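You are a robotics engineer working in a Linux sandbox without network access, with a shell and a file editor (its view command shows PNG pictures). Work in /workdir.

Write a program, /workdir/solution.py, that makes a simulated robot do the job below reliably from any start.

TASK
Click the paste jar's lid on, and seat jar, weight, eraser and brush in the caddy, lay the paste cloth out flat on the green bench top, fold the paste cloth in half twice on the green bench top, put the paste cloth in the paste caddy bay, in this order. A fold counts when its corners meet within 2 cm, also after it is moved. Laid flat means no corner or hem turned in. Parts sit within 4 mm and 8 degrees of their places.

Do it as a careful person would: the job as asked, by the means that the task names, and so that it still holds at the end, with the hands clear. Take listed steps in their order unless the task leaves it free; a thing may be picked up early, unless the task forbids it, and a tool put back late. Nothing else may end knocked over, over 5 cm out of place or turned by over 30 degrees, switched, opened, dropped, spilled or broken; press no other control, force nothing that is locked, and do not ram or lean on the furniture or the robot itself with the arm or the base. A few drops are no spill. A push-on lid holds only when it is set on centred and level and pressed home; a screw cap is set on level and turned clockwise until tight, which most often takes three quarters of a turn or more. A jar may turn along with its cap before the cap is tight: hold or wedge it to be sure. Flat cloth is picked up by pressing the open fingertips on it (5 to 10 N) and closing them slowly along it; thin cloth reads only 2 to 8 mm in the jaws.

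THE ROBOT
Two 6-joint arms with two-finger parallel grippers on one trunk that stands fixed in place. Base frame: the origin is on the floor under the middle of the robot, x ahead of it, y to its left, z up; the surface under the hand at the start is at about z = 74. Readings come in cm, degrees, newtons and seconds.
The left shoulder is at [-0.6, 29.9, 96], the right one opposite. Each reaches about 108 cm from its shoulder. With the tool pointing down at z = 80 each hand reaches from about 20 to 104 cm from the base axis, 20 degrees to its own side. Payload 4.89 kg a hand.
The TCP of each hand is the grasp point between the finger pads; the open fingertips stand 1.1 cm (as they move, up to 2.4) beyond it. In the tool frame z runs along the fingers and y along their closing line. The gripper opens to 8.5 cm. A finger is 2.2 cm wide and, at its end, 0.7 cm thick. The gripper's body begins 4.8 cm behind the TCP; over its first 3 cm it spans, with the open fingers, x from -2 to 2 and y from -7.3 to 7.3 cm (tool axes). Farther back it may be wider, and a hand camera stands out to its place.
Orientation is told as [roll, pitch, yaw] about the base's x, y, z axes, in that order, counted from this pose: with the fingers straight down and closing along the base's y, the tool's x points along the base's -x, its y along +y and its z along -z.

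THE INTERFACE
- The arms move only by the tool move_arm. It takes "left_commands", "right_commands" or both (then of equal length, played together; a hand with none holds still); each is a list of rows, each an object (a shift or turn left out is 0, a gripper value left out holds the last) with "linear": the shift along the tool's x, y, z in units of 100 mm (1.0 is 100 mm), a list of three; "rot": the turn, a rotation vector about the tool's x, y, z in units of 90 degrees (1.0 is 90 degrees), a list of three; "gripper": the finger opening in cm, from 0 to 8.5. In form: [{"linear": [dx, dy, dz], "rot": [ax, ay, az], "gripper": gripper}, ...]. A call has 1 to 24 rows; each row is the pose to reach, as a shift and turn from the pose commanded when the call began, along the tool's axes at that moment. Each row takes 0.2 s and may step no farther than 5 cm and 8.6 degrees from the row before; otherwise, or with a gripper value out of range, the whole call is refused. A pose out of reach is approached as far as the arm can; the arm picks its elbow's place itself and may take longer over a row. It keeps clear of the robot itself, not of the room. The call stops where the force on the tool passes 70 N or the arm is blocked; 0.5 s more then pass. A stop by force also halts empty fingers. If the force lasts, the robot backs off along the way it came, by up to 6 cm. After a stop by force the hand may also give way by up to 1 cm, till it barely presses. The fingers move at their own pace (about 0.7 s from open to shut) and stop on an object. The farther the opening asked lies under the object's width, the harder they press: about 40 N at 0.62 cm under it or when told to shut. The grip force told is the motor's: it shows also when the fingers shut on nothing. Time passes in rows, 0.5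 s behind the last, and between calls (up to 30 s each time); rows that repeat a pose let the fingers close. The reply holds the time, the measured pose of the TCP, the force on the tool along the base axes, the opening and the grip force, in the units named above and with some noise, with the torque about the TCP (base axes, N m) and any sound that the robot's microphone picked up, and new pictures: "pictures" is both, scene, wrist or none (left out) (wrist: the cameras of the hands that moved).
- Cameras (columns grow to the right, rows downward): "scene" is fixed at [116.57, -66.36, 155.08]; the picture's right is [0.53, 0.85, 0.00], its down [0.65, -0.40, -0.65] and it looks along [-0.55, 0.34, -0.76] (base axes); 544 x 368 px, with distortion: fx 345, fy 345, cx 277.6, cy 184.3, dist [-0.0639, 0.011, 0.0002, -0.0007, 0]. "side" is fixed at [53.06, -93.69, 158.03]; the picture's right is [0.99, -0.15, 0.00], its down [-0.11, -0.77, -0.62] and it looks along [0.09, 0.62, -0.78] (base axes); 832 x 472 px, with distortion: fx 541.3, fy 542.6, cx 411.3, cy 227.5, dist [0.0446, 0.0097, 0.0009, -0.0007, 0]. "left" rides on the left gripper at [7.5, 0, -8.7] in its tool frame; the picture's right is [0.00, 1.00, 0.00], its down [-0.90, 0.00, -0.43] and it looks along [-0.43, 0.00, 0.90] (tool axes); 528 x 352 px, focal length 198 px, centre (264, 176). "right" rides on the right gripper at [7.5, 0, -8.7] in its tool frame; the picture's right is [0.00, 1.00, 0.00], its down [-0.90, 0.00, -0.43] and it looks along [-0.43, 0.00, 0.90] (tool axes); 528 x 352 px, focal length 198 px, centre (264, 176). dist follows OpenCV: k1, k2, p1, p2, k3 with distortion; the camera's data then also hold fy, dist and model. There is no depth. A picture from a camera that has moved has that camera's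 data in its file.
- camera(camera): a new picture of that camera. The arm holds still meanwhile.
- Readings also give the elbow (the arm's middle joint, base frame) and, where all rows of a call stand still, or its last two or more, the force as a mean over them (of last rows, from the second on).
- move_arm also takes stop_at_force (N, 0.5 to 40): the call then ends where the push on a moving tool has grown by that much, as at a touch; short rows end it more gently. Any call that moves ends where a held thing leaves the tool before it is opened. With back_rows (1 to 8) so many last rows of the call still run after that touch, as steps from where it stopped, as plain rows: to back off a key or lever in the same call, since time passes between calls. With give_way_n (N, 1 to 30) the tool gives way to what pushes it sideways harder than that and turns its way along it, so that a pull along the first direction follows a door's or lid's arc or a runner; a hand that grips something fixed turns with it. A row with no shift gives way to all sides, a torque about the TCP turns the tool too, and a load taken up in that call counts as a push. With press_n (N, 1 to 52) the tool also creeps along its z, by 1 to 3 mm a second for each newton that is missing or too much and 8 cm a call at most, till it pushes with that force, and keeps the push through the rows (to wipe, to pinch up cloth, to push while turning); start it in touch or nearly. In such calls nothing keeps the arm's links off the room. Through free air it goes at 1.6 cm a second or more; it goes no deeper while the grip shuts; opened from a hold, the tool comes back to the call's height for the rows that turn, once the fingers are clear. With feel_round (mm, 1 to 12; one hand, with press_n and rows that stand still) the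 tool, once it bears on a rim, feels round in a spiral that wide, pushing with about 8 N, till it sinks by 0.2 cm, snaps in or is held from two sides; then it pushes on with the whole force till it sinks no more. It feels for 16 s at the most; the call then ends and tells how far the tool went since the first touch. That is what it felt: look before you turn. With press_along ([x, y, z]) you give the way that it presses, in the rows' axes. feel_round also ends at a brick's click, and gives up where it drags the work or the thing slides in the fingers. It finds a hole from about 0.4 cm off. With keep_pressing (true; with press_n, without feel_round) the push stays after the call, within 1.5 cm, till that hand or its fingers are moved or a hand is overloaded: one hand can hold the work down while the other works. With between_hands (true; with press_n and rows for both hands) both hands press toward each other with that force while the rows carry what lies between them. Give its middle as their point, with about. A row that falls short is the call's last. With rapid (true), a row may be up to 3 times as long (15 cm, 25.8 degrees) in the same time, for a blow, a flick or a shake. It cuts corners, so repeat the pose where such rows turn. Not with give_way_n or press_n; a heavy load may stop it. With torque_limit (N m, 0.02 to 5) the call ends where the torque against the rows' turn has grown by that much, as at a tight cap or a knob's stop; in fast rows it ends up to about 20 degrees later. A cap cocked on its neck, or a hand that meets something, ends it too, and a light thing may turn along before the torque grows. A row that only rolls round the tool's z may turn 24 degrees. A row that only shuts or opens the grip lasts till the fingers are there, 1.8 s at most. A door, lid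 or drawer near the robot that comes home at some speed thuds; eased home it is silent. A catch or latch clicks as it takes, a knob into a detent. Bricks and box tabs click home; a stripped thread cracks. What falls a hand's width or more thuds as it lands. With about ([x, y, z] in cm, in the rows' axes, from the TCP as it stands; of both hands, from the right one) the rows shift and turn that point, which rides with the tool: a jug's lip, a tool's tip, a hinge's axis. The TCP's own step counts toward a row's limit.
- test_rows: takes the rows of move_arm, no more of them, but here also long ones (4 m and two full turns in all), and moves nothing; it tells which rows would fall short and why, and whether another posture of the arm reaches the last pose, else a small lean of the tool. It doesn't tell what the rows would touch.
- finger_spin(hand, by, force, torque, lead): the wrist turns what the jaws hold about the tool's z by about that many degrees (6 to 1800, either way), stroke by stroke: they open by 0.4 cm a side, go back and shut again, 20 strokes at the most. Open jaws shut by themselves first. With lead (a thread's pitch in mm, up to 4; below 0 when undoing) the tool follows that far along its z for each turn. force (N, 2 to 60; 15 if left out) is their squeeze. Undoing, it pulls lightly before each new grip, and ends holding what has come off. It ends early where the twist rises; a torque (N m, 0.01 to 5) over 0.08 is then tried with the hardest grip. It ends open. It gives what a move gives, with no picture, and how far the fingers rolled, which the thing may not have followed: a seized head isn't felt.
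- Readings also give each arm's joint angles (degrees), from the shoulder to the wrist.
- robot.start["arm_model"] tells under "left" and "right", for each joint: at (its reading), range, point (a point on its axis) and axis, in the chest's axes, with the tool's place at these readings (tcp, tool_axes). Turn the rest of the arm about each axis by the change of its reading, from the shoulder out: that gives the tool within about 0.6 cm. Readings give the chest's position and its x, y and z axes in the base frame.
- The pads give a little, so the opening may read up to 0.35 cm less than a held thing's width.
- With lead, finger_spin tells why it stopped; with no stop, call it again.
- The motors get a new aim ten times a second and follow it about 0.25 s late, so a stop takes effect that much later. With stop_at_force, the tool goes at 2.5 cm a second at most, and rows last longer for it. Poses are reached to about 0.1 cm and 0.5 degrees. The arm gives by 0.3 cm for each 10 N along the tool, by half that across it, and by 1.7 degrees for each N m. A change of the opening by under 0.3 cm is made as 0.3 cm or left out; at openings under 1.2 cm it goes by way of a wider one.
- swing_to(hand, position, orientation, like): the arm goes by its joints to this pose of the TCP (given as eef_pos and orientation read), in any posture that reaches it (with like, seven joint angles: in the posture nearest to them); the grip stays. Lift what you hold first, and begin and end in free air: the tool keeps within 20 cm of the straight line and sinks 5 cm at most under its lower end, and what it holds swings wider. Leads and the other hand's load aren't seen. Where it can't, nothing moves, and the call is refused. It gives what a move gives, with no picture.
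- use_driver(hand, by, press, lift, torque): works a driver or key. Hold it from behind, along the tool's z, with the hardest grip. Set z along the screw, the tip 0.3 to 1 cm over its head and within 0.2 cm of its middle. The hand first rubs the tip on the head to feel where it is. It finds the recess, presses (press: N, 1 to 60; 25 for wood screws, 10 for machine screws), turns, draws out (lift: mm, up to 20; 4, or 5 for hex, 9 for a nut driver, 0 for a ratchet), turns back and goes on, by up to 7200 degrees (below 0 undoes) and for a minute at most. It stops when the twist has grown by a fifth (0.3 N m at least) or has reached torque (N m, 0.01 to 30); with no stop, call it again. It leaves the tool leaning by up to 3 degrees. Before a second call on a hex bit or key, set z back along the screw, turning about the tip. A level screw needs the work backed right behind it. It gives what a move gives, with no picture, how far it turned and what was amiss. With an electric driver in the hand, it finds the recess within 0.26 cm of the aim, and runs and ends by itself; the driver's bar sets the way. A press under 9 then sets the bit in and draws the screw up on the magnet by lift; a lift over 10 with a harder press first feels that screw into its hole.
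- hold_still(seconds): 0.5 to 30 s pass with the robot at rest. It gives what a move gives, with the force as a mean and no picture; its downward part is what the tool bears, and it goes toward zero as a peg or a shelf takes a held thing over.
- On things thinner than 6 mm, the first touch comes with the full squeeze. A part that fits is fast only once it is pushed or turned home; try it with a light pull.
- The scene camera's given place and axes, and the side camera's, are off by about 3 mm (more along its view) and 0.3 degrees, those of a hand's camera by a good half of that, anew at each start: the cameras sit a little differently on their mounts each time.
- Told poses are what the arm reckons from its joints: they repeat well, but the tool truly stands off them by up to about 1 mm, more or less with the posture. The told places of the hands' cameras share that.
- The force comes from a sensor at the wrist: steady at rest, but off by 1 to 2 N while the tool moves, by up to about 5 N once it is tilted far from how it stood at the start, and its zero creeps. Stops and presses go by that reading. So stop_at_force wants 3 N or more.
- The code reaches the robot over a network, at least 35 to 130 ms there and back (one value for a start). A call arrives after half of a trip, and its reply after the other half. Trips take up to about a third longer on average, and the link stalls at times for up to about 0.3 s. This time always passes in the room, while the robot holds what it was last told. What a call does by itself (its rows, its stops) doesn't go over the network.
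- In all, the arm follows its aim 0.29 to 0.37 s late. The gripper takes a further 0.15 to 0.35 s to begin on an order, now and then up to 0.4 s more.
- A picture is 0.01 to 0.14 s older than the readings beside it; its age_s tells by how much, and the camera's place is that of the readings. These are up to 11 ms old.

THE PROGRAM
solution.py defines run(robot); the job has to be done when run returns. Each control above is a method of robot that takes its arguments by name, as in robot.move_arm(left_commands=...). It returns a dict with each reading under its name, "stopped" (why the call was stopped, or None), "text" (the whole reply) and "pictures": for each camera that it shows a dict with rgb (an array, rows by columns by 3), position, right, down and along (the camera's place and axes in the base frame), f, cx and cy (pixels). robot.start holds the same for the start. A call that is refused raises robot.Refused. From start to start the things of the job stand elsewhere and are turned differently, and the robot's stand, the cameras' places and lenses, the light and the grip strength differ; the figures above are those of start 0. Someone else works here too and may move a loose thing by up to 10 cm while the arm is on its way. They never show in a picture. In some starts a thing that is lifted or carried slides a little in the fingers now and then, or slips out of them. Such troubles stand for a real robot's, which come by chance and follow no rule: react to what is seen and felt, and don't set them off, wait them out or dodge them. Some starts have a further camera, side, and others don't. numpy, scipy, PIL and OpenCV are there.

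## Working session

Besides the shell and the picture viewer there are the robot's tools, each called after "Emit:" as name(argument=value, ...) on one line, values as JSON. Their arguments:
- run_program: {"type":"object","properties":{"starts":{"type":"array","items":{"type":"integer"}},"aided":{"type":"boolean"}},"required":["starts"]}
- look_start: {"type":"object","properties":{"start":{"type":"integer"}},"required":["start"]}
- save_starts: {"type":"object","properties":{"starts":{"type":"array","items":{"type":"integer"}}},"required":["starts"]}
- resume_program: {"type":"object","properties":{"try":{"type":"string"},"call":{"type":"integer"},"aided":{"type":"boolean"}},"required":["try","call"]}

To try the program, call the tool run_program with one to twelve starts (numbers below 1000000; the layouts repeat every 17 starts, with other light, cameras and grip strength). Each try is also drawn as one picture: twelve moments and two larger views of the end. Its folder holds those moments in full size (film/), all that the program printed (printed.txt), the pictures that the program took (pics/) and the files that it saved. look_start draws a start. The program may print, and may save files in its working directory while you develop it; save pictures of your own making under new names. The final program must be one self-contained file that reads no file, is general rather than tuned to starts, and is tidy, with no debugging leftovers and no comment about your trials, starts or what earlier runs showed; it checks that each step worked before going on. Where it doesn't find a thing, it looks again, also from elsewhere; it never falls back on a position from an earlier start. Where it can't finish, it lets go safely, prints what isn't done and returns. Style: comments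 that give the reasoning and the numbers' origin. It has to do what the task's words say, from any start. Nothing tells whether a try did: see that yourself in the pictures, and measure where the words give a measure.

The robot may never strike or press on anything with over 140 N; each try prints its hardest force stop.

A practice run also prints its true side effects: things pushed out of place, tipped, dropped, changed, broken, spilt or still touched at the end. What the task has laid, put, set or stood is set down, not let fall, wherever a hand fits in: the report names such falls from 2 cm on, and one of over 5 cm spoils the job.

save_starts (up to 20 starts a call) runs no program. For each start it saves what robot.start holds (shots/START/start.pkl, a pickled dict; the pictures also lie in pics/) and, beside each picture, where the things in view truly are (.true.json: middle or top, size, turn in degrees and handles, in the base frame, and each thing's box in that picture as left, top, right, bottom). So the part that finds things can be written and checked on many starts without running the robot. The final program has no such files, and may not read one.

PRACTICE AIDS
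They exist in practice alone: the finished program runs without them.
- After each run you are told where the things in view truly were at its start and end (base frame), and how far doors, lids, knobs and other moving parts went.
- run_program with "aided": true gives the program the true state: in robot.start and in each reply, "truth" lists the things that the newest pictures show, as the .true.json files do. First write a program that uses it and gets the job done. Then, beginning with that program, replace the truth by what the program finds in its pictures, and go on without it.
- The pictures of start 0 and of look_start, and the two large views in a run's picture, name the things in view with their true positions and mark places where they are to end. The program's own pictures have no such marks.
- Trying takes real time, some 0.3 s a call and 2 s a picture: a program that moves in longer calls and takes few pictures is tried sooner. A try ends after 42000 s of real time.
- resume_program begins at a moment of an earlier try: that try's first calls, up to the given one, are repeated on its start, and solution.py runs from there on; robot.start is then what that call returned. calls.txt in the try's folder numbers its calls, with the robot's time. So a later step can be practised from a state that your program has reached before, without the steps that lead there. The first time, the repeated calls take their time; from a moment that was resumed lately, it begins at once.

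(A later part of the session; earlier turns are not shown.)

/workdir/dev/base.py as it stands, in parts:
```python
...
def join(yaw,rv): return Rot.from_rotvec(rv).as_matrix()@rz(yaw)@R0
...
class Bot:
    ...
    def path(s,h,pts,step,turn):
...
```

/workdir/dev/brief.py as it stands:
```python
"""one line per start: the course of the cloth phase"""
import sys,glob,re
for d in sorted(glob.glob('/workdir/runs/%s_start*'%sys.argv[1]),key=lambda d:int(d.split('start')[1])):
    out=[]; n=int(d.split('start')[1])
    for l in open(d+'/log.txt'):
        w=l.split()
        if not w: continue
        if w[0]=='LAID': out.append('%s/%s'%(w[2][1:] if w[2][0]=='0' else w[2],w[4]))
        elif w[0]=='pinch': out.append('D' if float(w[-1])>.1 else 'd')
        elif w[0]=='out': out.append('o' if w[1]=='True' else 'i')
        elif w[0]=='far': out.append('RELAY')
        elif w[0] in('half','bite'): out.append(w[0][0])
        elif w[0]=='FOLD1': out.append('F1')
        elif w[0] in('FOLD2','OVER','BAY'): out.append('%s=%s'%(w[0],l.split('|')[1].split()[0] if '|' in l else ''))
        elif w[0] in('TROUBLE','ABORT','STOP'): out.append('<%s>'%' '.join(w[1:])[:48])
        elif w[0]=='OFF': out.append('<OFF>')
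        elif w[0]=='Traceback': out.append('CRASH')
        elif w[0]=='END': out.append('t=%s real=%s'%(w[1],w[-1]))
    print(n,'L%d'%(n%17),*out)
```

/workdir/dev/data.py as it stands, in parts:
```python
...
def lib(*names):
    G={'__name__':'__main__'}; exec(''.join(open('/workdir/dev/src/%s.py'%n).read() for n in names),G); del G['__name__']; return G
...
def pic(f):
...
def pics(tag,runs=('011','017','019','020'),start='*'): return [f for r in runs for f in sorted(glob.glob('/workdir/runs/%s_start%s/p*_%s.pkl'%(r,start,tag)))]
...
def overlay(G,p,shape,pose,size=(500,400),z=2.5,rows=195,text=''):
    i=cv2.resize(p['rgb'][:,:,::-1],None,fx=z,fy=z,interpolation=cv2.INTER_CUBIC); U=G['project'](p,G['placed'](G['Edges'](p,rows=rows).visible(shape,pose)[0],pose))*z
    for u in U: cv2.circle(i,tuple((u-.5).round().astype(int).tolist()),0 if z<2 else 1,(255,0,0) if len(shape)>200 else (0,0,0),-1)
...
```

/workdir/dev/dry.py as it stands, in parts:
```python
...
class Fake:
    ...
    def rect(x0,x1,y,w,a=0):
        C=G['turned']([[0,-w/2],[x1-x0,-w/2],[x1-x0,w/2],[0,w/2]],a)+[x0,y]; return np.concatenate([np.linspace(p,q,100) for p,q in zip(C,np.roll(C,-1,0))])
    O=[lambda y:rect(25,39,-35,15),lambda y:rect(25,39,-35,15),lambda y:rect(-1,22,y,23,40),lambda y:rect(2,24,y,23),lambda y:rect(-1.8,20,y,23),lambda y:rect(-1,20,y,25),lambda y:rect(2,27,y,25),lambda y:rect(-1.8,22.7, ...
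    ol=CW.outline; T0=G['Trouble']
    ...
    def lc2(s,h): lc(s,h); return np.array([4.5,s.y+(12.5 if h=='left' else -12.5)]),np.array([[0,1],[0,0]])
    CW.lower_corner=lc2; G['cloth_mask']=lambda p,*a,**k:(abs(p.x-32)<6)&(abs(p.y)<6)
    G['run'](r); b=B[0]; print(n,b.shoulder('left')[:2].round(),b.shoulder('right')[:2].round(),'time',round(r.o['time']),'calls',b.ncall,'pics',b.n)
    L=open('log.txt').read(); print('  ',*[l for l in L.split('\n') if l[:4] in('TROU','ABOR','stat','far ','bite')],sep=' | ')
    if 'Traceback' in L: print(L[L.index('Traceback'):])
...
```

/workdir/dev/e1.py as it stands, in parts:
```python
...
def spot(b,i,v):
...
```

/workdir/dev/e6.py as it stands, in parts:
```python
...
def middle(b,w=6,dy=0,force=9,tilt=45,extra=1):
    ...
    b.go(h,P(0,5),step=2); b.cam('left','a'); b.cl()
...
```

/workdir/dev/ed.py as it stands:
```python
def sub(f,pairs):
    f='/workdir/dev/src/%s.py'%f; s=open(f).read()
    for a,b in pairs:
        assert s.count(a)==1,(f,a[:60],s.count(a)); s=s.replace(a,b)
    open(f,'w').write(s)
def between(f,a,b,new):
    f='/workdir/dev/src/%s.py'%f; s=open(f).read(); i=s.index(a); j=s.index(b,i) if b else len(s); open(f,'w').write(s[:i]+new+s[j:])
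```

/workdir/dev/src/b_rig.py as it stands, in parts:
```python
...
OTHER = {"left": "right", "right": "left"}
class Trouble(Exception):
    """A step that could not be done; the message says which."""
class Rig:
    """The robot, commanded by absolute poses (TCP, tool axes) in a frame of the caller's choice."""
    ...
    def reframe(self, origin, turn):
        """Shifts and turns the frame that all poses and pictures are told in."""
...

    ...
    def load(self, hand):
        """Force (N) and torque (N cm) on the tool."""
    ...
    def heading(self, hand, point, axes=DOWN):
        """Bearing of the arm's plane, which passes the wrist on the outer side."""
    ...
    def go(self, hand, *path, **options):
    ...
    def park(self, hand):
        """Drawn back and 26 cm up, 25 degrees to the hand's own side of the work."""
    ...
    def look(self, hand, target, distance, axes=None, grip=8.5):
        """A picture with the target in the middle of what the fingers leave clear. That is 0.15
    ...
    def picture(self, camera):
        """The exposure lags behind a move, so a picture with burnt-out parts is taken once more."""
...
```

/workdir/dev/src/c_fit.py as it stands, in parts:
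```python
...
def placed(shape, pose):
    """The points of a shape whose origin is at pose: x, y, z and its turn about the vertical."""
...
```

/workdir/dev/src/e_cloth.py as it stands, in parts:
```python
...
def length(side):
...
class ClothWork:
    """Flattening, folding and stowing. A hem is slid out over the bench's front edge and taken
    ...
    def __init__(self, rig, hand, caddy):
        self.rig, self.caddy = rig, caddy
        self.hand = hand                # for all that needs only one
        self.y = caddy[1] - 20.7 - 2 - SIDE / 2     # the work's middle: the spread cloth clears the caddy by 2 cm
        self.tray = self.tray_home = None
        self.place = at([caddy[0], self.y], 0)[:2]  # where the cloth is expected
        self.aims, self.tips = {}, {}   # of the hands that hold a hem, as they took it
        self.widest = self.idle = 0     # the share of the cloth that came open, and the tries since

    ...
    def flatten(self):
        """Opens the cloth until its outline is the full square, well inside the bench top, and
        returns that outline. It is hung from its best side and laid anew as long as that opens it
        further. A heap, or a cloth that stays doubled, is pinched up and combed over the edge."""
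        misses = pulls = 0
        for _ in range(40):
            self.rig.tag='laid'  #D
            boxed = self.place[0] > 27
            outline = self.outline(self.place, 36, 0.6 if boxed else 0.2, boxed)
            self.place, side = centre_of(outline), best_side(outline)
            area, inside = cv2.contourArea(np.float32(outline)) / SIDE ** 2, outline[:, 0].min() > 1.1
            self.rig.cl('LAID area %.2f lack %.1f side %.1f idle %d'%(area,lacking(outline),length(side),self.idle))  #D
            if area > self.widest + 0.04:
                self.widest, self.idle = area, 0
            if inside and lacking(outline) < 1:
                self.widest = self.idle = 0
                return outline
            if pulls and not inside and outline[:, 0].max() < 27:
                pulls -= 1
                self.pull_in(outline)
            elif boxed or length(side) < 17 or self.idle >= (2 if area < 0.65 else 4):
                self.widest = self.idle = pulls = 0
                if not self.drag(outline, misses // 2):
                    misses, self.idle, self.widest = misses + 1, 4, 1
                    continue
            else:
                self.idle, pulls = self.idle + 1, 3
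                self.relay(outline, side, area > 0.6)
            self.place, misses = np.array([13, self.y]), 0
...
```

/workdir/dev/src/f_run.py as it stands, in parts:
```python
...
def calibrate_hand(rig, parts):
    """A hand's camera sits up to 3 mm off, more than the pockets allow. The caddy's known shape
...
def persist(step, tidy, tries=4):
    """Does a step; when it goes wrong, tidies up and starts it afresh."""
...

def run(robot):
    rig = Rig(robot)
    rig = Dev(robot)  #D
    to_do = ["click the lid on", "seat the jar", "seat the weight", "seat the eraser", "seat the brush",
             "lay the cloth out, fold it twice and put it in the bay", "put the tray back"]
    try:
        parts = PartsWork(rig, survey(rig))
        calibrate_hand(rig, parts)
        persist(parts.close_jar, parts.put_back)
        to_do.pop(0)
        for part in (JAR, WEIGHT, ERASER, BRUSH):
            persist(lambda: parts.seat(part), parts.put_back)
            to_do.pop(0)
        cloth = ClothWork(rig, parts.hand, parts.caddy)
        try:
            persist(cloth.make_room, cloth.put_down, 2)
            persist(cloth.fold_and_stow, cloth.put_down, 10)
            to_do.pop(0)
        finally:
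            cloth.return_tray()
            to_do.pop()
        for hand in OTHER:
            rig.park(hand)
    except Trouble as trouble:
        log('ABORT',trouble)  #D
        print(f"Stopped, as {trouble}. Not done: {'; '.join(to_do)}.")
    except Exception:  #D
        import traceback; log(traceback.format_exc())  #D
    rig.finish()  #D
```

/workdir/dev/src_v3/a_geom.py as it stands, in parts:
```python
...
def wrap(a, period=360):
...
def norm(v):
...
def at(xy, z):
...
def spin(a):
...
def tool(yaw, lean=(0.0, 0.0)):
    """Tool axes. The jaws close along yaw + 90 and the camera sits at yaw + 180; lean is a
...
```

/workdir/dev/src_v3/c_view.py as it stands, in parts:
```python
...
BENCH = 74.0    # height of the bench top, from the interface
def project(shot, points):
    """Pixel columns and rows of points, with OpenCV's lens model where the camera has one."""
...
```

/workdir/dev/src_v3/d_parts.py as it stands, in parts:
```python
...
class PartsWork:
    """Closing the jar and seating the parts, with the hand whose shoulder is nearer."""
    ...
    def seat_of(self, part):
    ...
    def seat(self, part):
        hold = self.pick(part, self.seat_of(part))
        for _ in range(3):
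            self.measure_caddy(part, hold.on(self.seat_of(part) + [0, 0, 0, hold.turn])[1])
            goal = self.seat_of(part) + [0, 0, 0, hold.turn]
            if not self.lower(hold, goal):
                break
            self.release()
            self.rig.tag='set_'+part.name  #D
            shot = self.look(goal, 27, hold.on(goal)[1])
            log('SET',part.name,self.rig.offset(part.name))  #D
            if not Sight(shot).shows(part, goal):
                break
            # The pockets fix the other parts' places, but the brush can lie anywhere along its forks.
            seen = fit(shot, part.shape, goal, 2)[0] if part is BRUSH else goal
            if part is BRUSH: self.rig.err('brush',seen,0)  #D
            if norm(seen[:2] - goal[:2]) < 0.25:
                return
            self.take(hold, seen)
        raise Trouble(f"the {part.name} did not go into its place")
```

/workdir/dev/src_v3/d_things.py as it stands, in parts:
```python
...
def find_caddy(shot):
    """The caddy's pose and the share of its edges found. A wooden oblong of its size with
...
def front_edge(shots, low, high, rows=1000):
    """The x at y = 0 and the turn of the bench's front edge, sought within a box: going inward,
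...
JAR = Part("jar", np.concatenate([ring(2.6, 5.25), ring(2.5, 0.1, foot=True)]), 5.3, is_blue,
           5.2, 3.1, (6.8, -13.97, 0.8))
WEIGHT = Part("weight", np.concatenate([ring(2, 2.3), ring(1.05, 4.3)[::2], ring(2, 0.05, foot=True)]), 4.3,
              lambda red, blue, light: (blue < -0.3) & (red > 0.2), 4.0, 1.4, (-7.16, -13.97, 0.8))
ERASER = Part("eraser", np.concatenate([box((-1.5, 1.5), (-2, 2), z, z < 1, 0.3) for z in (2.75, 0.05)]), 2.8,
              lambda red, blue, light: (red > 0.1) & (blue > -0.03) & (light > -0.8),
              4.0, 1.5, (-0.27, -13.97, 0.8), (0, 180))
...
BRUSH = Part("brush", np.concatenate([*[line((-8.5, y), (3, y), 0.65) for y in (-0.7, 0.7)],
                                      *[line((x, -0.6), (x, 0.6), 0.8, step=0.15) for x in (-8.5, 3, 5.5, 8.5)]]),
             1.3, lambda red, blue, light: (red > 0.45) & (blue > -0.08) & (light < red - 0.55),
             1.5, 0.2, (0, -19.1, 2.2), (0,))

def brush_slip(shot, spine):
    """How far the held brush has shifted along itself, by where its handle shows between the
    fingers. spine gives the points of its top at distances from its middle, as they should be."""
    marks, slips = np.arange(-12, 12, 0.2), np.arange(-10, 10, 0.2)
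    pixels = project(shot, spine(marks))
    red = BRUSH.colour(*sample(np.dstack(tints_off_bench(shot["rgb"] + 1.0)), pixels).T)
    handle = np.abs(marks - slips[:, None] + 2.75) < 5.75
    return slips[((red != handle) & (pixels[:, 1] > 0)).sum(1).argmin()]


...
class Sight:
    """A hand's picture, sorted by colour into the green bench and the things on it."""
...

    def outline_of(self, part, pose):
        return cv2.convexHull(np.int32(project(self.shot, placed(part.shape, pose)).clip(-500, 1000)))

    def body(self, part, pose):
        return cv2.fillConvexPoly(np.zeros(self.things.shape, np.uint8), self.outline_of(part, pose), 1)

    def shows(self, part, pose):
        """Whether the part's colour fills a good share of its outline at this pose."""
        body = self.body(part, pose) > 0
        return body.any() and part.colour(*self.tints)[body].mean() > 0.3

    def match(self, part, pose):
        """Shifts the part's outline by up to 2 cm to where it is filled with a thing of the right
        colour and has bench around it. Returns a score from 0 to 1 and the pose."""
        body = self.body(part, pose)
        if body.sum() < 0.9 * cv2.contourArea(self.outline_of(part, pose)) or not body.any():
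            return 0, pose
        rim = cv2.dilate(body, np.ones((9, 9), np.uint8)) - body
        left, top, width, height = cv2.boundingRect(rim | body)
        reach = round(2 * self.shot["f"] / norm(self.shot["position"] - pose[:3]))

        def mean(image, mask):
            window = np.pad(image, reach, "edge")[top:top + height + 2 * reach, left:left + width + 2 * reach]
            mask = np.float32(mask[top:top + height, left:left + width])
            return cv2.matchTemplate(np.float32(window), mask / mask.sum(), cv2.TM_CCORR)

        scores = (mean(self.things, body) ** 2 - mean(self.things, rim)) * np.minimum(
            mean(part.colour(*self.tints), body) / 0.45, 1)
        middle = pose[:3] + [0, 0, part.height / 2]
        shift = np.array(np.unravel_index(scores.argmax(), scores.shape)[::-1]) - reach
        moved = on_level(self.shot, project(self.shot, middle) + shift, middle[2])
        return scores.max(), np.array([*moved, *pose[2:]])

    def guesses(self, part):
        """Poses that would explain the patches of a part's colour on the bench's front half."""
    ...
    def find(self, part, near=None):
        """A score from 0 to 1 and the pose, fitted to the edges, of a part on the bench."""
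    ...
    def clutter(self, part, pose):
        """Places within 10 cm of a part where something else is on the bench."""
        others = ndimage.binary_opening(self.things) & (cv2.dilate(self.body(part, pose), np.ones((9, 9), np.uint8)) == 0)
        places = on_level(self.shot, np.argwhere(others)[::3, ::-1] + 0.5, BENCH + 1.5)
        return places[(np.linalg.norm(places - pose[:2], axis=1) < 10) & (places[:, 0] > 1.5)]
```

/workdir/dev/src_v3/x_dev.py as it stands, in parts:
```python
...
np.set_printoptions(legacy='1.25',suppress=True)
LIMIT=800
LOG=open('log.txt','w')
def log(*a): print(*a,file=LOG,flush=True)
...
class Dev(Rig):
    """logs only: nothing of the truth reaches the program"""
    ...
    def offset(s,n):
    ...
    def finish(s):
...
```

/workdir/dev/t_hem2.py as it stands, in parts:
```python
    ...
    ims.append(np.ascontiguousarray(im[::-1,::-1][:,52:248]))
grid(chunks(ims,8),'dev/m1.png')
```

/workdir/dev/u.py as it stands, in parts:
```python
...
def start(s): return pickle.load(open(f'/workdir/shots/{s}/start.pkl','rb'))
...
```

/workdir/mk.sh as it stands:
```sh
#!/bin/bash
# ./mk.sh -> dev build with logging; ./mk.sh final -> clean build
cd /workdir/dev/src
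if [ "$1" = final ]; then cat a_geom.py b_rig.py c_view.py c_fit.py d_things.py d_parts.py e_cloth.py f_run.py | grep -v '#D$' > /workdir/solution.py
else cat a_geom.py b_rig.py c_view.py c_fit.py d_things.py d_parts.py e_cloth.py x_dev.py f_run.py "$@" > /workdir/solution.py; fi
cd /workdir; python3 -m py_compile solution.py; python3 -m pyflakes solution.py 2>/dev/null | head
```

```bash
cd /workdir; cat > /tmp/ed2.py <<'E'
import sys; sys.path.insert(0,'/workdir/dev')
from ed import *
sub('e_cloth',[('self.place = at([caddy[0], self.y], 0)[:2]  # where','self.place = np.array([caddy[0], self.y])   # where'),
('''            boxed = self.place[0] > 27
''','''            boxed = self.place[0] > 24
'''),
('''            elif boxed or length(side) < 17''','''            elif self.place[0] > 24 or length(side) < 17''')])
E
python3 /tmp/ed2.py; cat > /tmp/t_edge.py <<'E'
import sys,time; sys.path.insert(0,'dev')
from data import *
import json
from multiprocessing import Pool
G=lib('a_geom','c_view','c_fit','d_things'); globals().update(G)
def one(s):
    S=pickle.load(open('shots/%d/start.pkl'%s,'rb')); L=[t for f in glob.glob('shots/%d/**/*.true.json'%s,recursive=True) for j in [json.load(open(f))] for t in (j if isinstance(j,list) else j.get('things',[]))]
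    T=[t for t in L if t['name']=='paste caddy bay'][0]; B=[t for t in L if t['name']=='green bench top'][0]; o=[s]
    R=spin(T['yaw']+90); org=at(T['top'],0)
    true=((at(B['top'],0)-spin(B['yaw']+90)@[40,-49.1,0]-org)@R)[0]
    for c in ('scene','side'):
        if c in S['pictures']:
            p={k:(np.asarray(v) if isinstance(v,list) else v) for k,v in S['pictures'][c].items()}
            p['position']=(p['position']-org)@R
            for a in ('right','down','along'): p[a]=p[a]@R
            try: x,t=front_edge([p],(-45,-60),(-15,10)); o.append('%s %.1f %.1f'%(c[:2],x-true,t-wrap(B['yaw']-T['yaw'])))
            except Exception as x: o.append(c[:2]+' ERR')
    o.append('%.1f %.1f'%(true,wrap(B['yaw']-T['yaw'])))
    if any(S['pictures'][h].get('dist') is not None for h in ('left','right')): o.append('HANDDIST')
    return ' '.join(map(str,o))
if __name__=='__main__': print(' | '.join(Pool(4).map(one,range(300,339))))
E
python3 /tmp/t_edge.py; python3 dev/t_survey.py
```

```text
300 sc 0.8 -0.3 si -0.3 -0.0 -32.0 0.0 | 301 sc -0.2 0.0 si -0.1 -0.0 -32.0 0.0 | 302 sc 0.2 -0.2 si -0.1 0.0 -31.9 0.0 | 303 sc 0.1 -0.0 si 0.6 0.0 -32.0 0.0 | 304 sc -0.2 -0.2 si 0.2 -0.0 -32.0 0.0 | 305 sc -0.2 0.0 si 0.1 -0.0 -31.9 0.0 | 306 sc 0.1 0.1 si 0.1 -0.2 -32.0 0.0 | 307 sc 0.5 -0.4 si 0.5 0.0 -32.0 0.0 | 308 sc -0.5 0.0 si 0.4 0.0 -32.0 0.0 | 309 sc 0.3 -0.1 si 0.3 -0.0 -32.0 0.0 | 310 sc 0.0 0.0 si -0.6 -0.0 -31.9 0.0 | 311 sc 0.1 0.7 si -0.2 -0.0 -32.0 0.0 | 312 sc -0.1 -0.0 si -0.2 0.2 -31.9 0.0 | 313 sc -0.2 -0.0 si 0.0 -0.0 -32.0 0.0 | 314 sc 0.5 0.3 si 0.1 10.8 -31.9 0.0 | 315 sc 0.3 -0.0 si 0.1 -0.0 -32.0 0.0 | 316 sc 0.0 -0.4 si 0.4 -0.0 -32.0 0.0 | 317 sc -0.1 -0.2 si 0.0 0.0 -32.0 0.0 | 318 sc -0.3 -0.0 si 2.1 -7.5 -32.0 0.0 | 319 sc -0.8 -0.0 si 0.1 0.0 -31.9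 0.0 | 320 sc -0.3 -0.0 si 0.1 -0.0 -32.0 0.0 | 321 sc 0.5 0.0 si 0.6 -0.4 -32.0 0.0 | 322 sc 0.7 -0.3 si -0.3 -0.0 -31.9 0.0 | 323 sc 0.0 0.0 si 0.7 -0.3 -32.0 0.0 | 324 sc 0.7 -0.0 si 0.0 0.2 -32.0 0.0 | 325 sc 0.1 -0.2 si 0.9 0.2 -32.0 0.0 | 326 sc -0.6 0.4 si 0.3 -0.3 -32.0 0.0 | 327 sc -0.6 0.0 si 0.2 0.0 -31.9 0.0 | 328 sc -0.2 0.4 si 0.2 -0.0 -32.0 0.0 | 329 sc 0.1 -0.0 si -0.1 -0.0 -31.9 0.0 | 330 sc 0.3 -0.0 si 0.3 -0.3 -32.0 0.0 | 331 sc 0.7 -0.3 si 3.5 -9.1 -31.9 0.0 | 332 sc 0.4 0.0 si 0.2 -0.0 -32.0 0.0 | 333 sc 0.0 -0.0 si 0.2 -0.1 -32.0 0.0 | 334 sc -0.0 0.1 si 0.1 -0.0 -32.0 0.0 | 335 sc 0.0 0.0 si 0.3 0.0 -32.0 0.0 | 336 sc 0.3 -0.2 si 3.4 -3.2 -31.9 0.0 | 337 sc -0.7 0.3 si 0.0 -0.0 -32.0 0.0 | 338 sc 0.3 -0.4 si 0.0 -0.2 -32.0 0.0
300 sc 0.71 si 0.76 le 0.22! ri 0.17! | 301 sc 0.91 si 0.92 le 0.58 ri 0.17! | 302 sc 0.33! si 0.27! le 0.52 ri 0.17! | 303 sc 0.79 si 0.77 le 0.18! ri 0.61 | 304 sc 0.77 si 0.81 le 0.37 ri 0.23! | 305 sc 0.77 si 0.96 le 0.60 ri 0.30! | 306 sc 0.87 si 0.76 le 0.52 ri 0.58 | 307 sc 0.76 si 0.68 le 0.18! ri 0.17! | 308 sc 0.82 si 0.78 le 0.38 ri 0.31! | 309 sc 0.78 si 0.90 le 0.25! ri 0.26! | 310 sc 0.82 si 0.92 le 0.46 ri 0.18! | 311 sc 0.72 si 0.80 le 0.41 ri 0.64 | 312 sc 0.68 si 0.69 le 0.14! ri 0.27! | 313 sc 0.84 si 0.79 le 0.23! ri 0.25! | 314 sc 0.73 si 0.79 le 0.22! ri 0.41 | 315 sc 0.80 si 0.75 le 0.56 ri 0.56 | 316 sc 0.83 si 0.83 le 0.14! ri 0.10! | 317 sc 0.73 si 0.75 le 0.66 ri 0.17! | 318 sc 0.76 si 0.92 le 0.44 ri 0.58 | 319 sc 0.78 si 0.78 le 0.22! ri 0.15! | 320 sc 0.78 si 0.74 le 0.62 ri 0.20! | 321 sc 0.70 si 0.78 le 0.54 ri 0.13! | 322 sc 0.75 si 0.89 le 0.23! ri 0.47 | 323 sc 0.72 si 0.71 le 0.55 ri 0.24! | 324 sc 0.66 si 0.93 le 0.64 ri 0.64 | 325 sc 0.74 si 0.80 le 0.64 ri 0.21! | 326 sc 0.71 si 0.85 le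 0.66 ri 0.32! | 327 sc 0.78! si 0.90 le 0.59 ri 0.57 | 328 sc 0.76 si 0.75 le 0.53 ri 0.26! | 329 sc 0.74 si 0.67 le 0.53 ri 0.19! | 330 sc 0.75 si 0.86 le 0.25! ri 0.29! | 331 sc 0.83 si 0.88 le 0.28! ri 0.52 | 332 sc 0.81 si 0.81 le 0.24! ri 0.13! | 333 sc 0.70 si 0.70 le 0.50 ri 0.14! | 334 sc 0.82 si 0.71 le 0.60 ri 0.20! | 335 sc 0.73 si 0.88 le 0.34 ri 0.56 | 336 sc 0.71 si 0.81 le 0.20! ri 0.16! | 337 sc 0.76 si 0.84 le 0.16! ri 0.51 | 338 sc 0.67 si 0.72 le 0.52 ri 0.20!
```

```bash
cd /workdir; cat > /tmp/ed3.py <<'E'
import sys; sys.path.insert(0,'/workdir/dev')
from ed import *
between('f_run','def survey','def calibrate_hand','''def first_views(rig):
    """Every camera as it stands, then the hands' cameras as the wrists turn on the spot."""
    yield from (camera for camera in ("scene", "side", "left", "right") if camera in rig.robot.start["pictures"])
    for roll, hand in itertools.product((-45, 45, -90, 90), OTHER):
        point = rig.pose(hand)[0]
        rig.go(hand, (point, tool(rig.heading(hand, point) + roll)))
        yield hand


def survey(rig):
    """Finds the caddy and sets the working frame: x runs inward from the bench's front edge, y
    to the left from the bay's middle. Returns the caddy's pose in it. A wrong fit finds a third
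    of the edges at the most."""
    for camera in first_views(rig):
        caddy, share = find_caddy(rig.picture(camera))
        if share > 0.5:
            rig.reframe(caddy, caddy[3])
            x, turn = front_edge([rig.picture("scene")], (-45, -60), (-15, 10))
            rig.reframe([x, 0], turn)
            return np.array([-x, 0, BENCH, -turn])
    raise Trouble("the caddy was not found")


''')
E
python3 /tmp/ed3.py; ./mk.sh; grep -n "brush\|seek" runs/026_start314/log.txt | head -30; cat > /tmp/t_b.py <<'E'
import sys; sys.path.insert(0,'dev')
from data import *
G=lib('a_geom','c_view','c_fit','d_things'); globals().update(G)
ims=[]
for f in sorted(glob.glob('/workdir/runs/026_start314/p*_over_brush.pkl'))[:8]:
    p=pic(f); S=Sight(p); ms=[(round(S.match(BRUSH,g)[0],2),S.match(BRUSH,g)[1].round(1).tolist()) for g in S.guesses(BRUSH)]
    sc,pose=S.find(BRUSH); print(f[-22:],p['T']['brush'][0].round(1),round(p['T']['brush'][1]),sorted(ms)[::-1][:3])
    ims.append(overlay(G,p,BRUSH.shape,pose,(400,300),2,text='%.2f'%sc))
cv2.imwrite('dev/m1.png',np.vstack([np.hstack(ims[:4]),np.hstack(ims[4:8])]))
E
python3 /tmp/t_b.py
```

```text
25:seek again brush 0.56
26:seek again brush 0.61
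27:seek again brush 0.53
28:TROUBLE the brush was not found
29:seek again brush 0.56
30:saw brush q0.67 [0.05 0.  ] -0.2
31:took brush 1.48 hold 68 0 0
35:SET brush [-0.14  0.01] z76.2 tilt0
36:saw brush q0.00 [-0.06  0.1 ] 0.1
14/p036_over_brush.pkl [  3.9 -16.8  74.6] 248 [(np.float32(0.57), [5.4, -13.4, 74.0, 65.6]), (np.float32(0.55), [3.9, -16.7, 74.0, -114.4])]
14/p037_over_brush.pkl [  3.9 -16.8  74.6] 248 [(np.float32(0.64), [3.9, -16.5, 74.0, -113.6]), (np.float32(0.54), [5.2, -13.5, 74.0, 66.4]), (np.float32(0.03), [29.0, -12.8, 74.0, 160.7])]
14/p038_over_brush.pkl [  3.9 -16.8  74.6] 248 [(np.float32(0.56), [5.4, -13.4, 74.0, 65.3]), (np.float32(0.45), [4.0, -16.6, 74.0, -114.7])]
14/p039_over_brush.pkl [  3.9 -16.8  74.6] 248 [(np.float32(0.58), [4.8, -13.8, 74.0, 68.2]), (np.float32(0.03), [32.2, -12.9, 74.0, 77.2]), (np.float32(0.0), [28.7, -16.3, 74.0, -102.8])]
14/p040_over_brush.pkl [  3.9 -16.8  74.6] 248 [(np.float32(0.67), [4.0, -16.7, 74.0, -112.3]), (0, [5.8, -12.5, 74.0, 67.7])]
14/p041_over_brush.pkl [  3.9 -16.8  74.6] 248 [(np.float32(0.64), [3.9, -16.6, 74.0, -113.5]), (np.float32(0.55), [5.3, -13.8, 74.0, 66.5]), (np.float32(0.0), [31.5, -17.4, 74.0, -50.9])]
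14/p042_over_brush.pkl [  3.9 -16.8  74.6] 248 [(np.float32(0.53), [5.4, -13.4, 74.0, 65.6]), (np.float32(0.5), [4.0, -16.6, 74.0, -114.4])]
14/p043_over_brush.pkl [  3.9 -16.8  74.6] 248 [(np.float32(0.61), [4.0, -16.7, 74.0, -113.8]), (np.float32(0.53), [5.4, -13.6, 74.0, 66.2]), (np.float32(0.03), [29.3, -12.3, 74.0, 160.0])]
```

View /workdir/dev/m1.png

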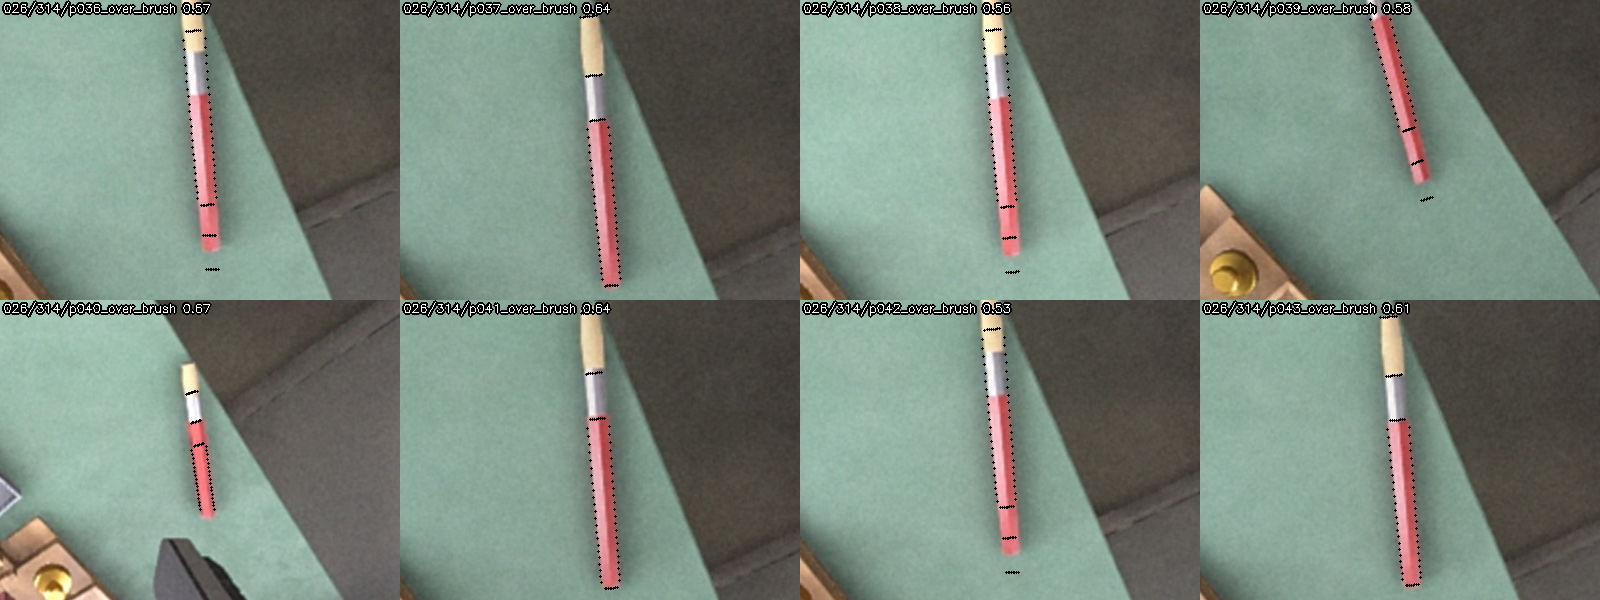

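```bash
cd /workdir; cat > /tmp/t_b2.py <<'E'
import sys; sys.path.insert(0,'dev')
from data import *
from multiprocessing import Pool
G=lib('a_geom','c_view','c_fit','d_things'); globals().update(G)
def one(f):
    p=pic(f); 
    if 'brush' not in p['T']: return None
    t,a=p['T']['brush']; px=project(p,t)
    if not(20<px[0]<508 and 10<px[1]<185) or t[0]>20 or t[2]>75.5: return None
    sc,pose=Sight(p).find(BRUSH)
    return p['name'],sc,(norm(pose[:2]-t[:2]) if pose is not None else 99),(abs(wrap(pose[3]-a)) if pose is not None else 0)
F=[f for t in('over_brush','close_brush','seek_brush') for f in pics(t,('021','022','026'))]
R=[r for r in Pool(4).map(one,F) if r]
print(len(R),'found',sum(r[1]>=.4 for r in R),'good',sum(r[1]>=.4 and r[2]<.5 and r[3]<5 for r in R))
for r in R:
    if r[1]>=.4 and (r[2]>.5 or r[3]>5): print('  %s %.2f %.1f %.0f'%r)
print('missed',[r[0][:12]+r[0][13:17] for r in R if r[1]<.4])
E
python3 /tmp/t_b2.py; cat > /tmp/ed4.py <<'E'
import sys; sys.path.insert(0,'/workdir/dev')
from ed import *
sub('d_things',[
('''    def outline_of(self, part, pose):
        return cv2.convexHull(np.int32(project(self.shot, placed(part.shape, pose)).clip(-500, 1000)))

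    def body(self, part, pose):
        return cv2.fillConvexPoly(np.zeros(self.things.shape, np.uint8), self.outline_of(part, pose), 1)
''','''    def outline_of(self, shape, pose):
        return cv2.convexHull(np.int32(project(self.shot, placed(shape, pose)).clip(-500, 1000)))

    def body(self, shape, pose):
        return cv2.fillConvexPoly(np.zeros(self.things.shape, np.uint8), self.outline_of(shape, pose), 1)
'''),
('''        body = self.body(part, pose) > 0''','''        body = self.body(part.shape, pose) > 0'''),
('''        body = self.body(part, pose)
        if body.sum() < 0.9 * cv2.contourArea(self.outline_of(part, pose))''','''        body, colour = self.body(part.shape, pose), part.colour(*self.tints)
        if body.sum() < 0.9 * cv2.contourArea(self.outline_of(part.shape, pose))'''),
('''        scores = (mean(self.things, body) ** 2 - mean(self.things, rim)) * np.minimum(
            mean(part.colour(*self.tints), body) / 0.45, 1)
''','''        scores = (mean(self.things, body) ** 2 - mean(self.things, rim)) * np.minimum(mean(colour, body) / 0.45, 1)
        if part is BRUSH:
            # The floor beside the bench can pass for its head, so the red must lie where the handle is.
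            handle = self.body(part.shape[part.shape[:, 0] <= 3], pose)
            red = mean(colour, handle) - mean(colour, body > handle)
            scores -= 0.7 * (red.max() - red)
'''),
('cv2.matchTemplate(np.float32(window), mask / mask.sum(), cv2.TM_CCORR)','cv2.matchTemplate(np.float32(window), mask / max(mask.sum(), 1), cv2.TM_CCORR)'),
('cv2.dilate(self.body(part, pose), np.ones','cv2.dilate(self.body(part.shape, pose), np.ones')])
E
python3 /tmp/ed4.py; python3 /tmp/t_b2.py
```

```text
132 found 132 good 116
  026/314/p036_over_brush 0.57 1.8 179
  026/314/p038_over_brush 0.56 1.6 179
  026/314/p039_over_brush 0.58 1.4 179
  026/314/p040_over_brush 0.67 2.7 0
  026/314/p042_over_brush 0.53 1.7 179
  026/314/p046_over_brush 0.54 1.9 179
  026/314/p048_over_brush 0.53 2.3 180
  026/314/p051_over_brush 0.54 2.4 179
  026/314/p053_over_brush 0.56 1.8 179
  026/314/p054_over_brush 0.59 2.0 179
  026/314/p055_over_brush 0.68 2.7 0
  026/314/p058_close_brush 0.59 3.0 180
  022/205/p038_seek_brush 0.79 0.5 1
  022/216/p035_seek_brush 0.50 3.5 180
  022/218/p035_seek_brush 0.82 0.6 0
  026/218/p039_seek_brush 0.80 0.5 0
missed []
132 found 131 good 126
  026/314/p038_over_brush 0.44 5.6 180
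  026/314/p039_over_brush 0.45 5.4 180
  026/314/p051_over_brush 0.43 5.6 180
  026/314/p054_over_brush 0.46 5.4 180
  022/205/p038_seek_brush 0.79 0.5 1
missed ['022/216/p035seek']
```

```bash
cd /workdir; cat > /tmp/ed5.py <<'E'
import sys; sys.path.insert(0,'/workdir/dev')
from ed import *
sub('d_things',[
('''            # The floor beside the bench can pass for its head, so the red must lie where the handle is.
''','''            # So that it isn't seen end for end, the red must lie in the handle and not in the head.
'''),
('''            scores -= 0.7 * (red.max() - red)
''','''            scores -= 0.7 * (red.max() - red) + 0.25 * (1 - mean(self.things, body > handle))
''')])
E
python3 /tmp/ed5.py; python3 /tmp/t_b2.py; grep -h "saw brush" runs/026_start*/log.txt | head -30 | awk '{print $3}' | tr '\n' ' '
```

```text
132 found 127 good 126
  022/205/p038_seek_brush 0.78 0.5 1
missed ['026/314/p038over', '026/314/p039over', '026/314/p051over', '026/314/p054over', '022/216/p035seek']
q0.83 q0.00 q0.82 q0.00 q0.76 q0.00 q0.73 q0.00 q0.82 q0.00 q0.71 q0.00 q0.00 q0.74 q0.00 q0.76 q0.00 q0.67 q0.00 q0.82 q0.00 q0.71 q0.00 
```

```bash
cd /workdir; cat > /tmp/ed6.py <<'E'
import sys; sys.path.insert(0,'/workdir/dev')
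from ed import *
sub('d_things',[('''

def brush_slip''','''SEATED = (JAR, WEIGHT, ERASER, BRUSH)


def brush_slip''')])
sub('d_parts',[('''        raise Trouble(f"the {part.name} did not go into its place")
''','''        raise Trouble(f"the {part.name} did not go into its place")

    def displaced(self):
        """The parts that no longer show in their places."""
        self.rig.tag='final'  #D
        sight = Sight(self.look(self.seat_of(ERASER), 30))
        log('FINAL',*[(p.name,round(p.colour(*sight.tints)[sight.body(p.shape,self.seat_of(p))>0].mean(),2),self.rig.offset(p.name)) for p in SEATED])  #D
        return [part for part in SEATED if not sight.shows(part, self.seat_of(part))]
''')])
between('f_run','def run(robot)',None,'''def work(rig, parts, to_do):
    """The job's steps in their order. Each is struck off the list once it has been checked."""
    calibrate_hand(rig, parts)
    persist(parts.close_jar, parts.put_back)
    to_do.pop(0)
    for part in SEATED:
        persist(lambda: parts.seat(part), parts.put_back)
        to_do.pop(0)

    cloth = ClothWork(rig, parts.hand, parts.caddy)
    to_do.append("put the tray back")
    try:
        persist(cloth.make_room, cloth.put_down)
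        persist(cloth.fold_and_stow, cloth.put_down, 10)
        to_do.pop(0)
    finally:
        persist(cloth.return_tray, cloth.put_down)
        to_do.pop()

    for part in parts.displaced():
        to_do.append(f"seat the {part.name} again")
        persist(lambda: parts.seat(part), parts.put_back)
        to_do.pop()


def run(robot):
    rig = Rig(robot)
    rig = Dev(robot)  #D
    to_do = ["click the lid on", *(f"seat the {part.name}" for part in SEATED),
             "lay the cloth out, fold it twice and put it in the bay"]
    try:
        parts = PartsWork(rig, survey(rig))
        try:
            work(rig, parts, to_do)
        finally:
            for hand in OTHER:
                rig.park(hand)
    except Trouble as trouble:
        log('ABORT',trouble)  #D
        print(f"Stopped, as {trouble}. Not done: {'; '.join(to_do) or 'take the hands away'}.")
    except Exception:  #D
        import traceback; log(traceback.format_exc())  #D
    rig.finish()  #D
''')
s=open('/workdir/dev/dry.py').read()
a=s.index('    O=[lambda'); b=s.index("    CW.lower_corner=lc2")
s=s[:a]+'''    O=[lambda y:rect(25,39,-35,15),lambda y:rect(33,47,-35,15),lambda y:rect(5,18,y,23,40),lambda y:rect(2,15,y,23),lambda y:rect(-1.8,11,y,23),lambda y:rect(-1,22,y,23,40),lambda y:rect(2,24,y,23),lambda y:rect(-1.8,20,y,23),lambda y:rect(-1,20,y,25),lambda y:rect(2,27,y,25),lambda y:rect(-1.8,22.7,y,25),lambda y:rect(4,16.5,y,25),lambda y:rect(1.43,13.9,y,25,-15),lambda y:rect(2.5,15,y+6,12.5,-15),lambda y:rect(3,15.5,y+6,12.5,15),lambda y:rect(-.2,12.3,y+6,12.5,15)]
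    ol=CW.outline; T0=G['Trouble']
    def outline(s,around,distance=36,height=0,boxed=False):
        s.rig.park(G['OTHER'][s.hand]); s.rig.look(s.hand,G['at'](around,74),distance,G['tool'](0)); return O.pop(0)(s.y)
    CW.outline=outline; lc=CW.lower_corner
    def lc2(s,h): lc(s,h); return np.array([4.5,s.y+(12.5 if h=='left' else -12.5)]),True
'''+s[b:]
s=s.replace("'far ','bite')","'far ','comb','bite')")
open('/workdir/dev/dry.py','w').write(s)
E
python3 /tmp/ed6.py; ./mk.sh; python3 dev/dry.py 0 1 11 7 10
```

```text
0 [-84.  -0.] [-25. -60.] time 437 calls 304 pics 66
   | bite [('r', -40, [0.0, 0.0, 0.0], 0.15), ('l', -40, [0.0, 0.0, 0.0], 0.15)] | comb 19.5 | bite [('r', -40, [0.0, 0.0, 0.0], 0.15), ('l', -40, [0.0, 0.0, 0.0], 0.15)] | far 20.0 | bite [('r', -40, [0.0, 0.0, 0.0], 0.15), ('l', -20.0, [0.0, 0.0, 0.0], 0.15)] | bite [('l', -15.000000000000014, [0.0, 0.0, 0.0], 0.15)] | bite [('r', 15, [0.0, 0.0, 0.0], 0.15)]
   out left gap -7.5 [-6.0, -44.0, 86.0] ('body', 'upper')
   fold1 left gap -11.8 [1.0, -23.0, 89.0] ('body', 'w2')
1 [-53.   1.] [-52. -83.] time 438 calls 377 pics 66
   | bite [('r', 0, [0.0, 0.0, 0.0], 0.15), ('l', 0.0, [0.0, 0.0, 0.0], 0.15)] | comb 24 | bite [('r', 0, [0.0, 0.0, 0.0], 0.15), ('l', 0.0, [0.0, 0.0, 0.0], 0.15)] | far 25.0 | bite [('r', 0, [0.0, 0.0, 0.0], 0.15), ('l', 0.0, [0.0, 0.0, 0.0], 0.15)] | bite [('l', -15.000000000000014, [0.0, 0.0, 0.0], 0.15)] | bite [('l', 15, [0.0, 0.0, 0.0], 0.15)]
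11 [-58.  -4.] [-57. -88.] time 434 calls 374 pics 66
   | bite [('r', 0, [0.0, 0.0, 0.0], 0.15), ('l', 0.0, [0.0, 0.0, 0.0], 0.15)] | comb 24 | bite [('r', 0, [0.0, 0.0, 0.0], 0.15), ('l', 0.0, [0.0, 0.0, 0.0], 0.15)] | far 25.0 | bite [('r', 0, [0.0, 0.0, 0.0], 0.15), ('l', 0.0, [0.0, 0.0, 0.0], 0.15)] | bite [('l', -15.000000000000014, [0.0, 0.0, 0.0], 0.15)] | bite [('l', 15, [0.0, 0.0, 0.0], 0.15)]
   close_eraser left wall 17.3 [14.0, 9.0, 87.0] 
   caddy_eraser left wall 17.3 [14.0, 9.0, 84.0] 
7 [-83. -16.] [-24. -76.] time 443 calls 313 pics 66
   | bite [('r', 0, [0.0, 0.0, 0.0], 0.15), ('l', 0.0, [0.0, 0.0, 0.0], 0.15)] | comb 24 | bite [('r', 0, [0.0, 0.0, 0.0], 0.15), ('l', 0.0, [0.0, 0.0, 0.0], 0.15)] | far 25.0 | bite [('r', 0, [0.0, 0.0, 0.0], 0.15), ('l', 0.0, [0.0, 0.0, 0.0], 0.15)] | bite [('l', -15.000000000000014, [0.0, 0.0, 0.0], 0.15)] | bite [('r', 15, [0.0, 0.0, 0.0], 0.15)]
   out right span 81.2 [35.0, 4.0, 90.0] 
10 [-52.  -9.] [-52. -93.] time 432 calls 373 pics 66
   | bite [('r', 0, [0.0, 0.0, 0.0], 0.15), ('l', 0.0, [0.0, 0.0, 0.0], 0.15)] | comb 24 | bite [('r', 0, [0.0, 0.0, 0.0], 0.15), ('l', 0.0, [0.0, 0.0, 0.0], 0.15)] | far 25.0 | bite [('r', 0, [0.0, 0.0, 0.0], 0.15), ('l', 0.0, [0.0, 0.0, 0.0], 0.15)] | bite [('l', -15.000000000000014, [0.0, 0.0, 0.0], 0.15)] | bite [('l', 15, [0.0, 0.0, 0.0], 0.15)]
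```

```bash
cd /workdir; sed -i 's/^LIMIT=800/LIMIT=1000/' dev/src/x_dev.py; sed -i "s/elif w\[0\]=='far': out.append('RELAY')/elif w[0]=='far': out.append('BACK')\n        elif w[0]=='comb': out.append('COMB')/" dev/brief.py; ./mk.sh
```

```text
(no output)
```

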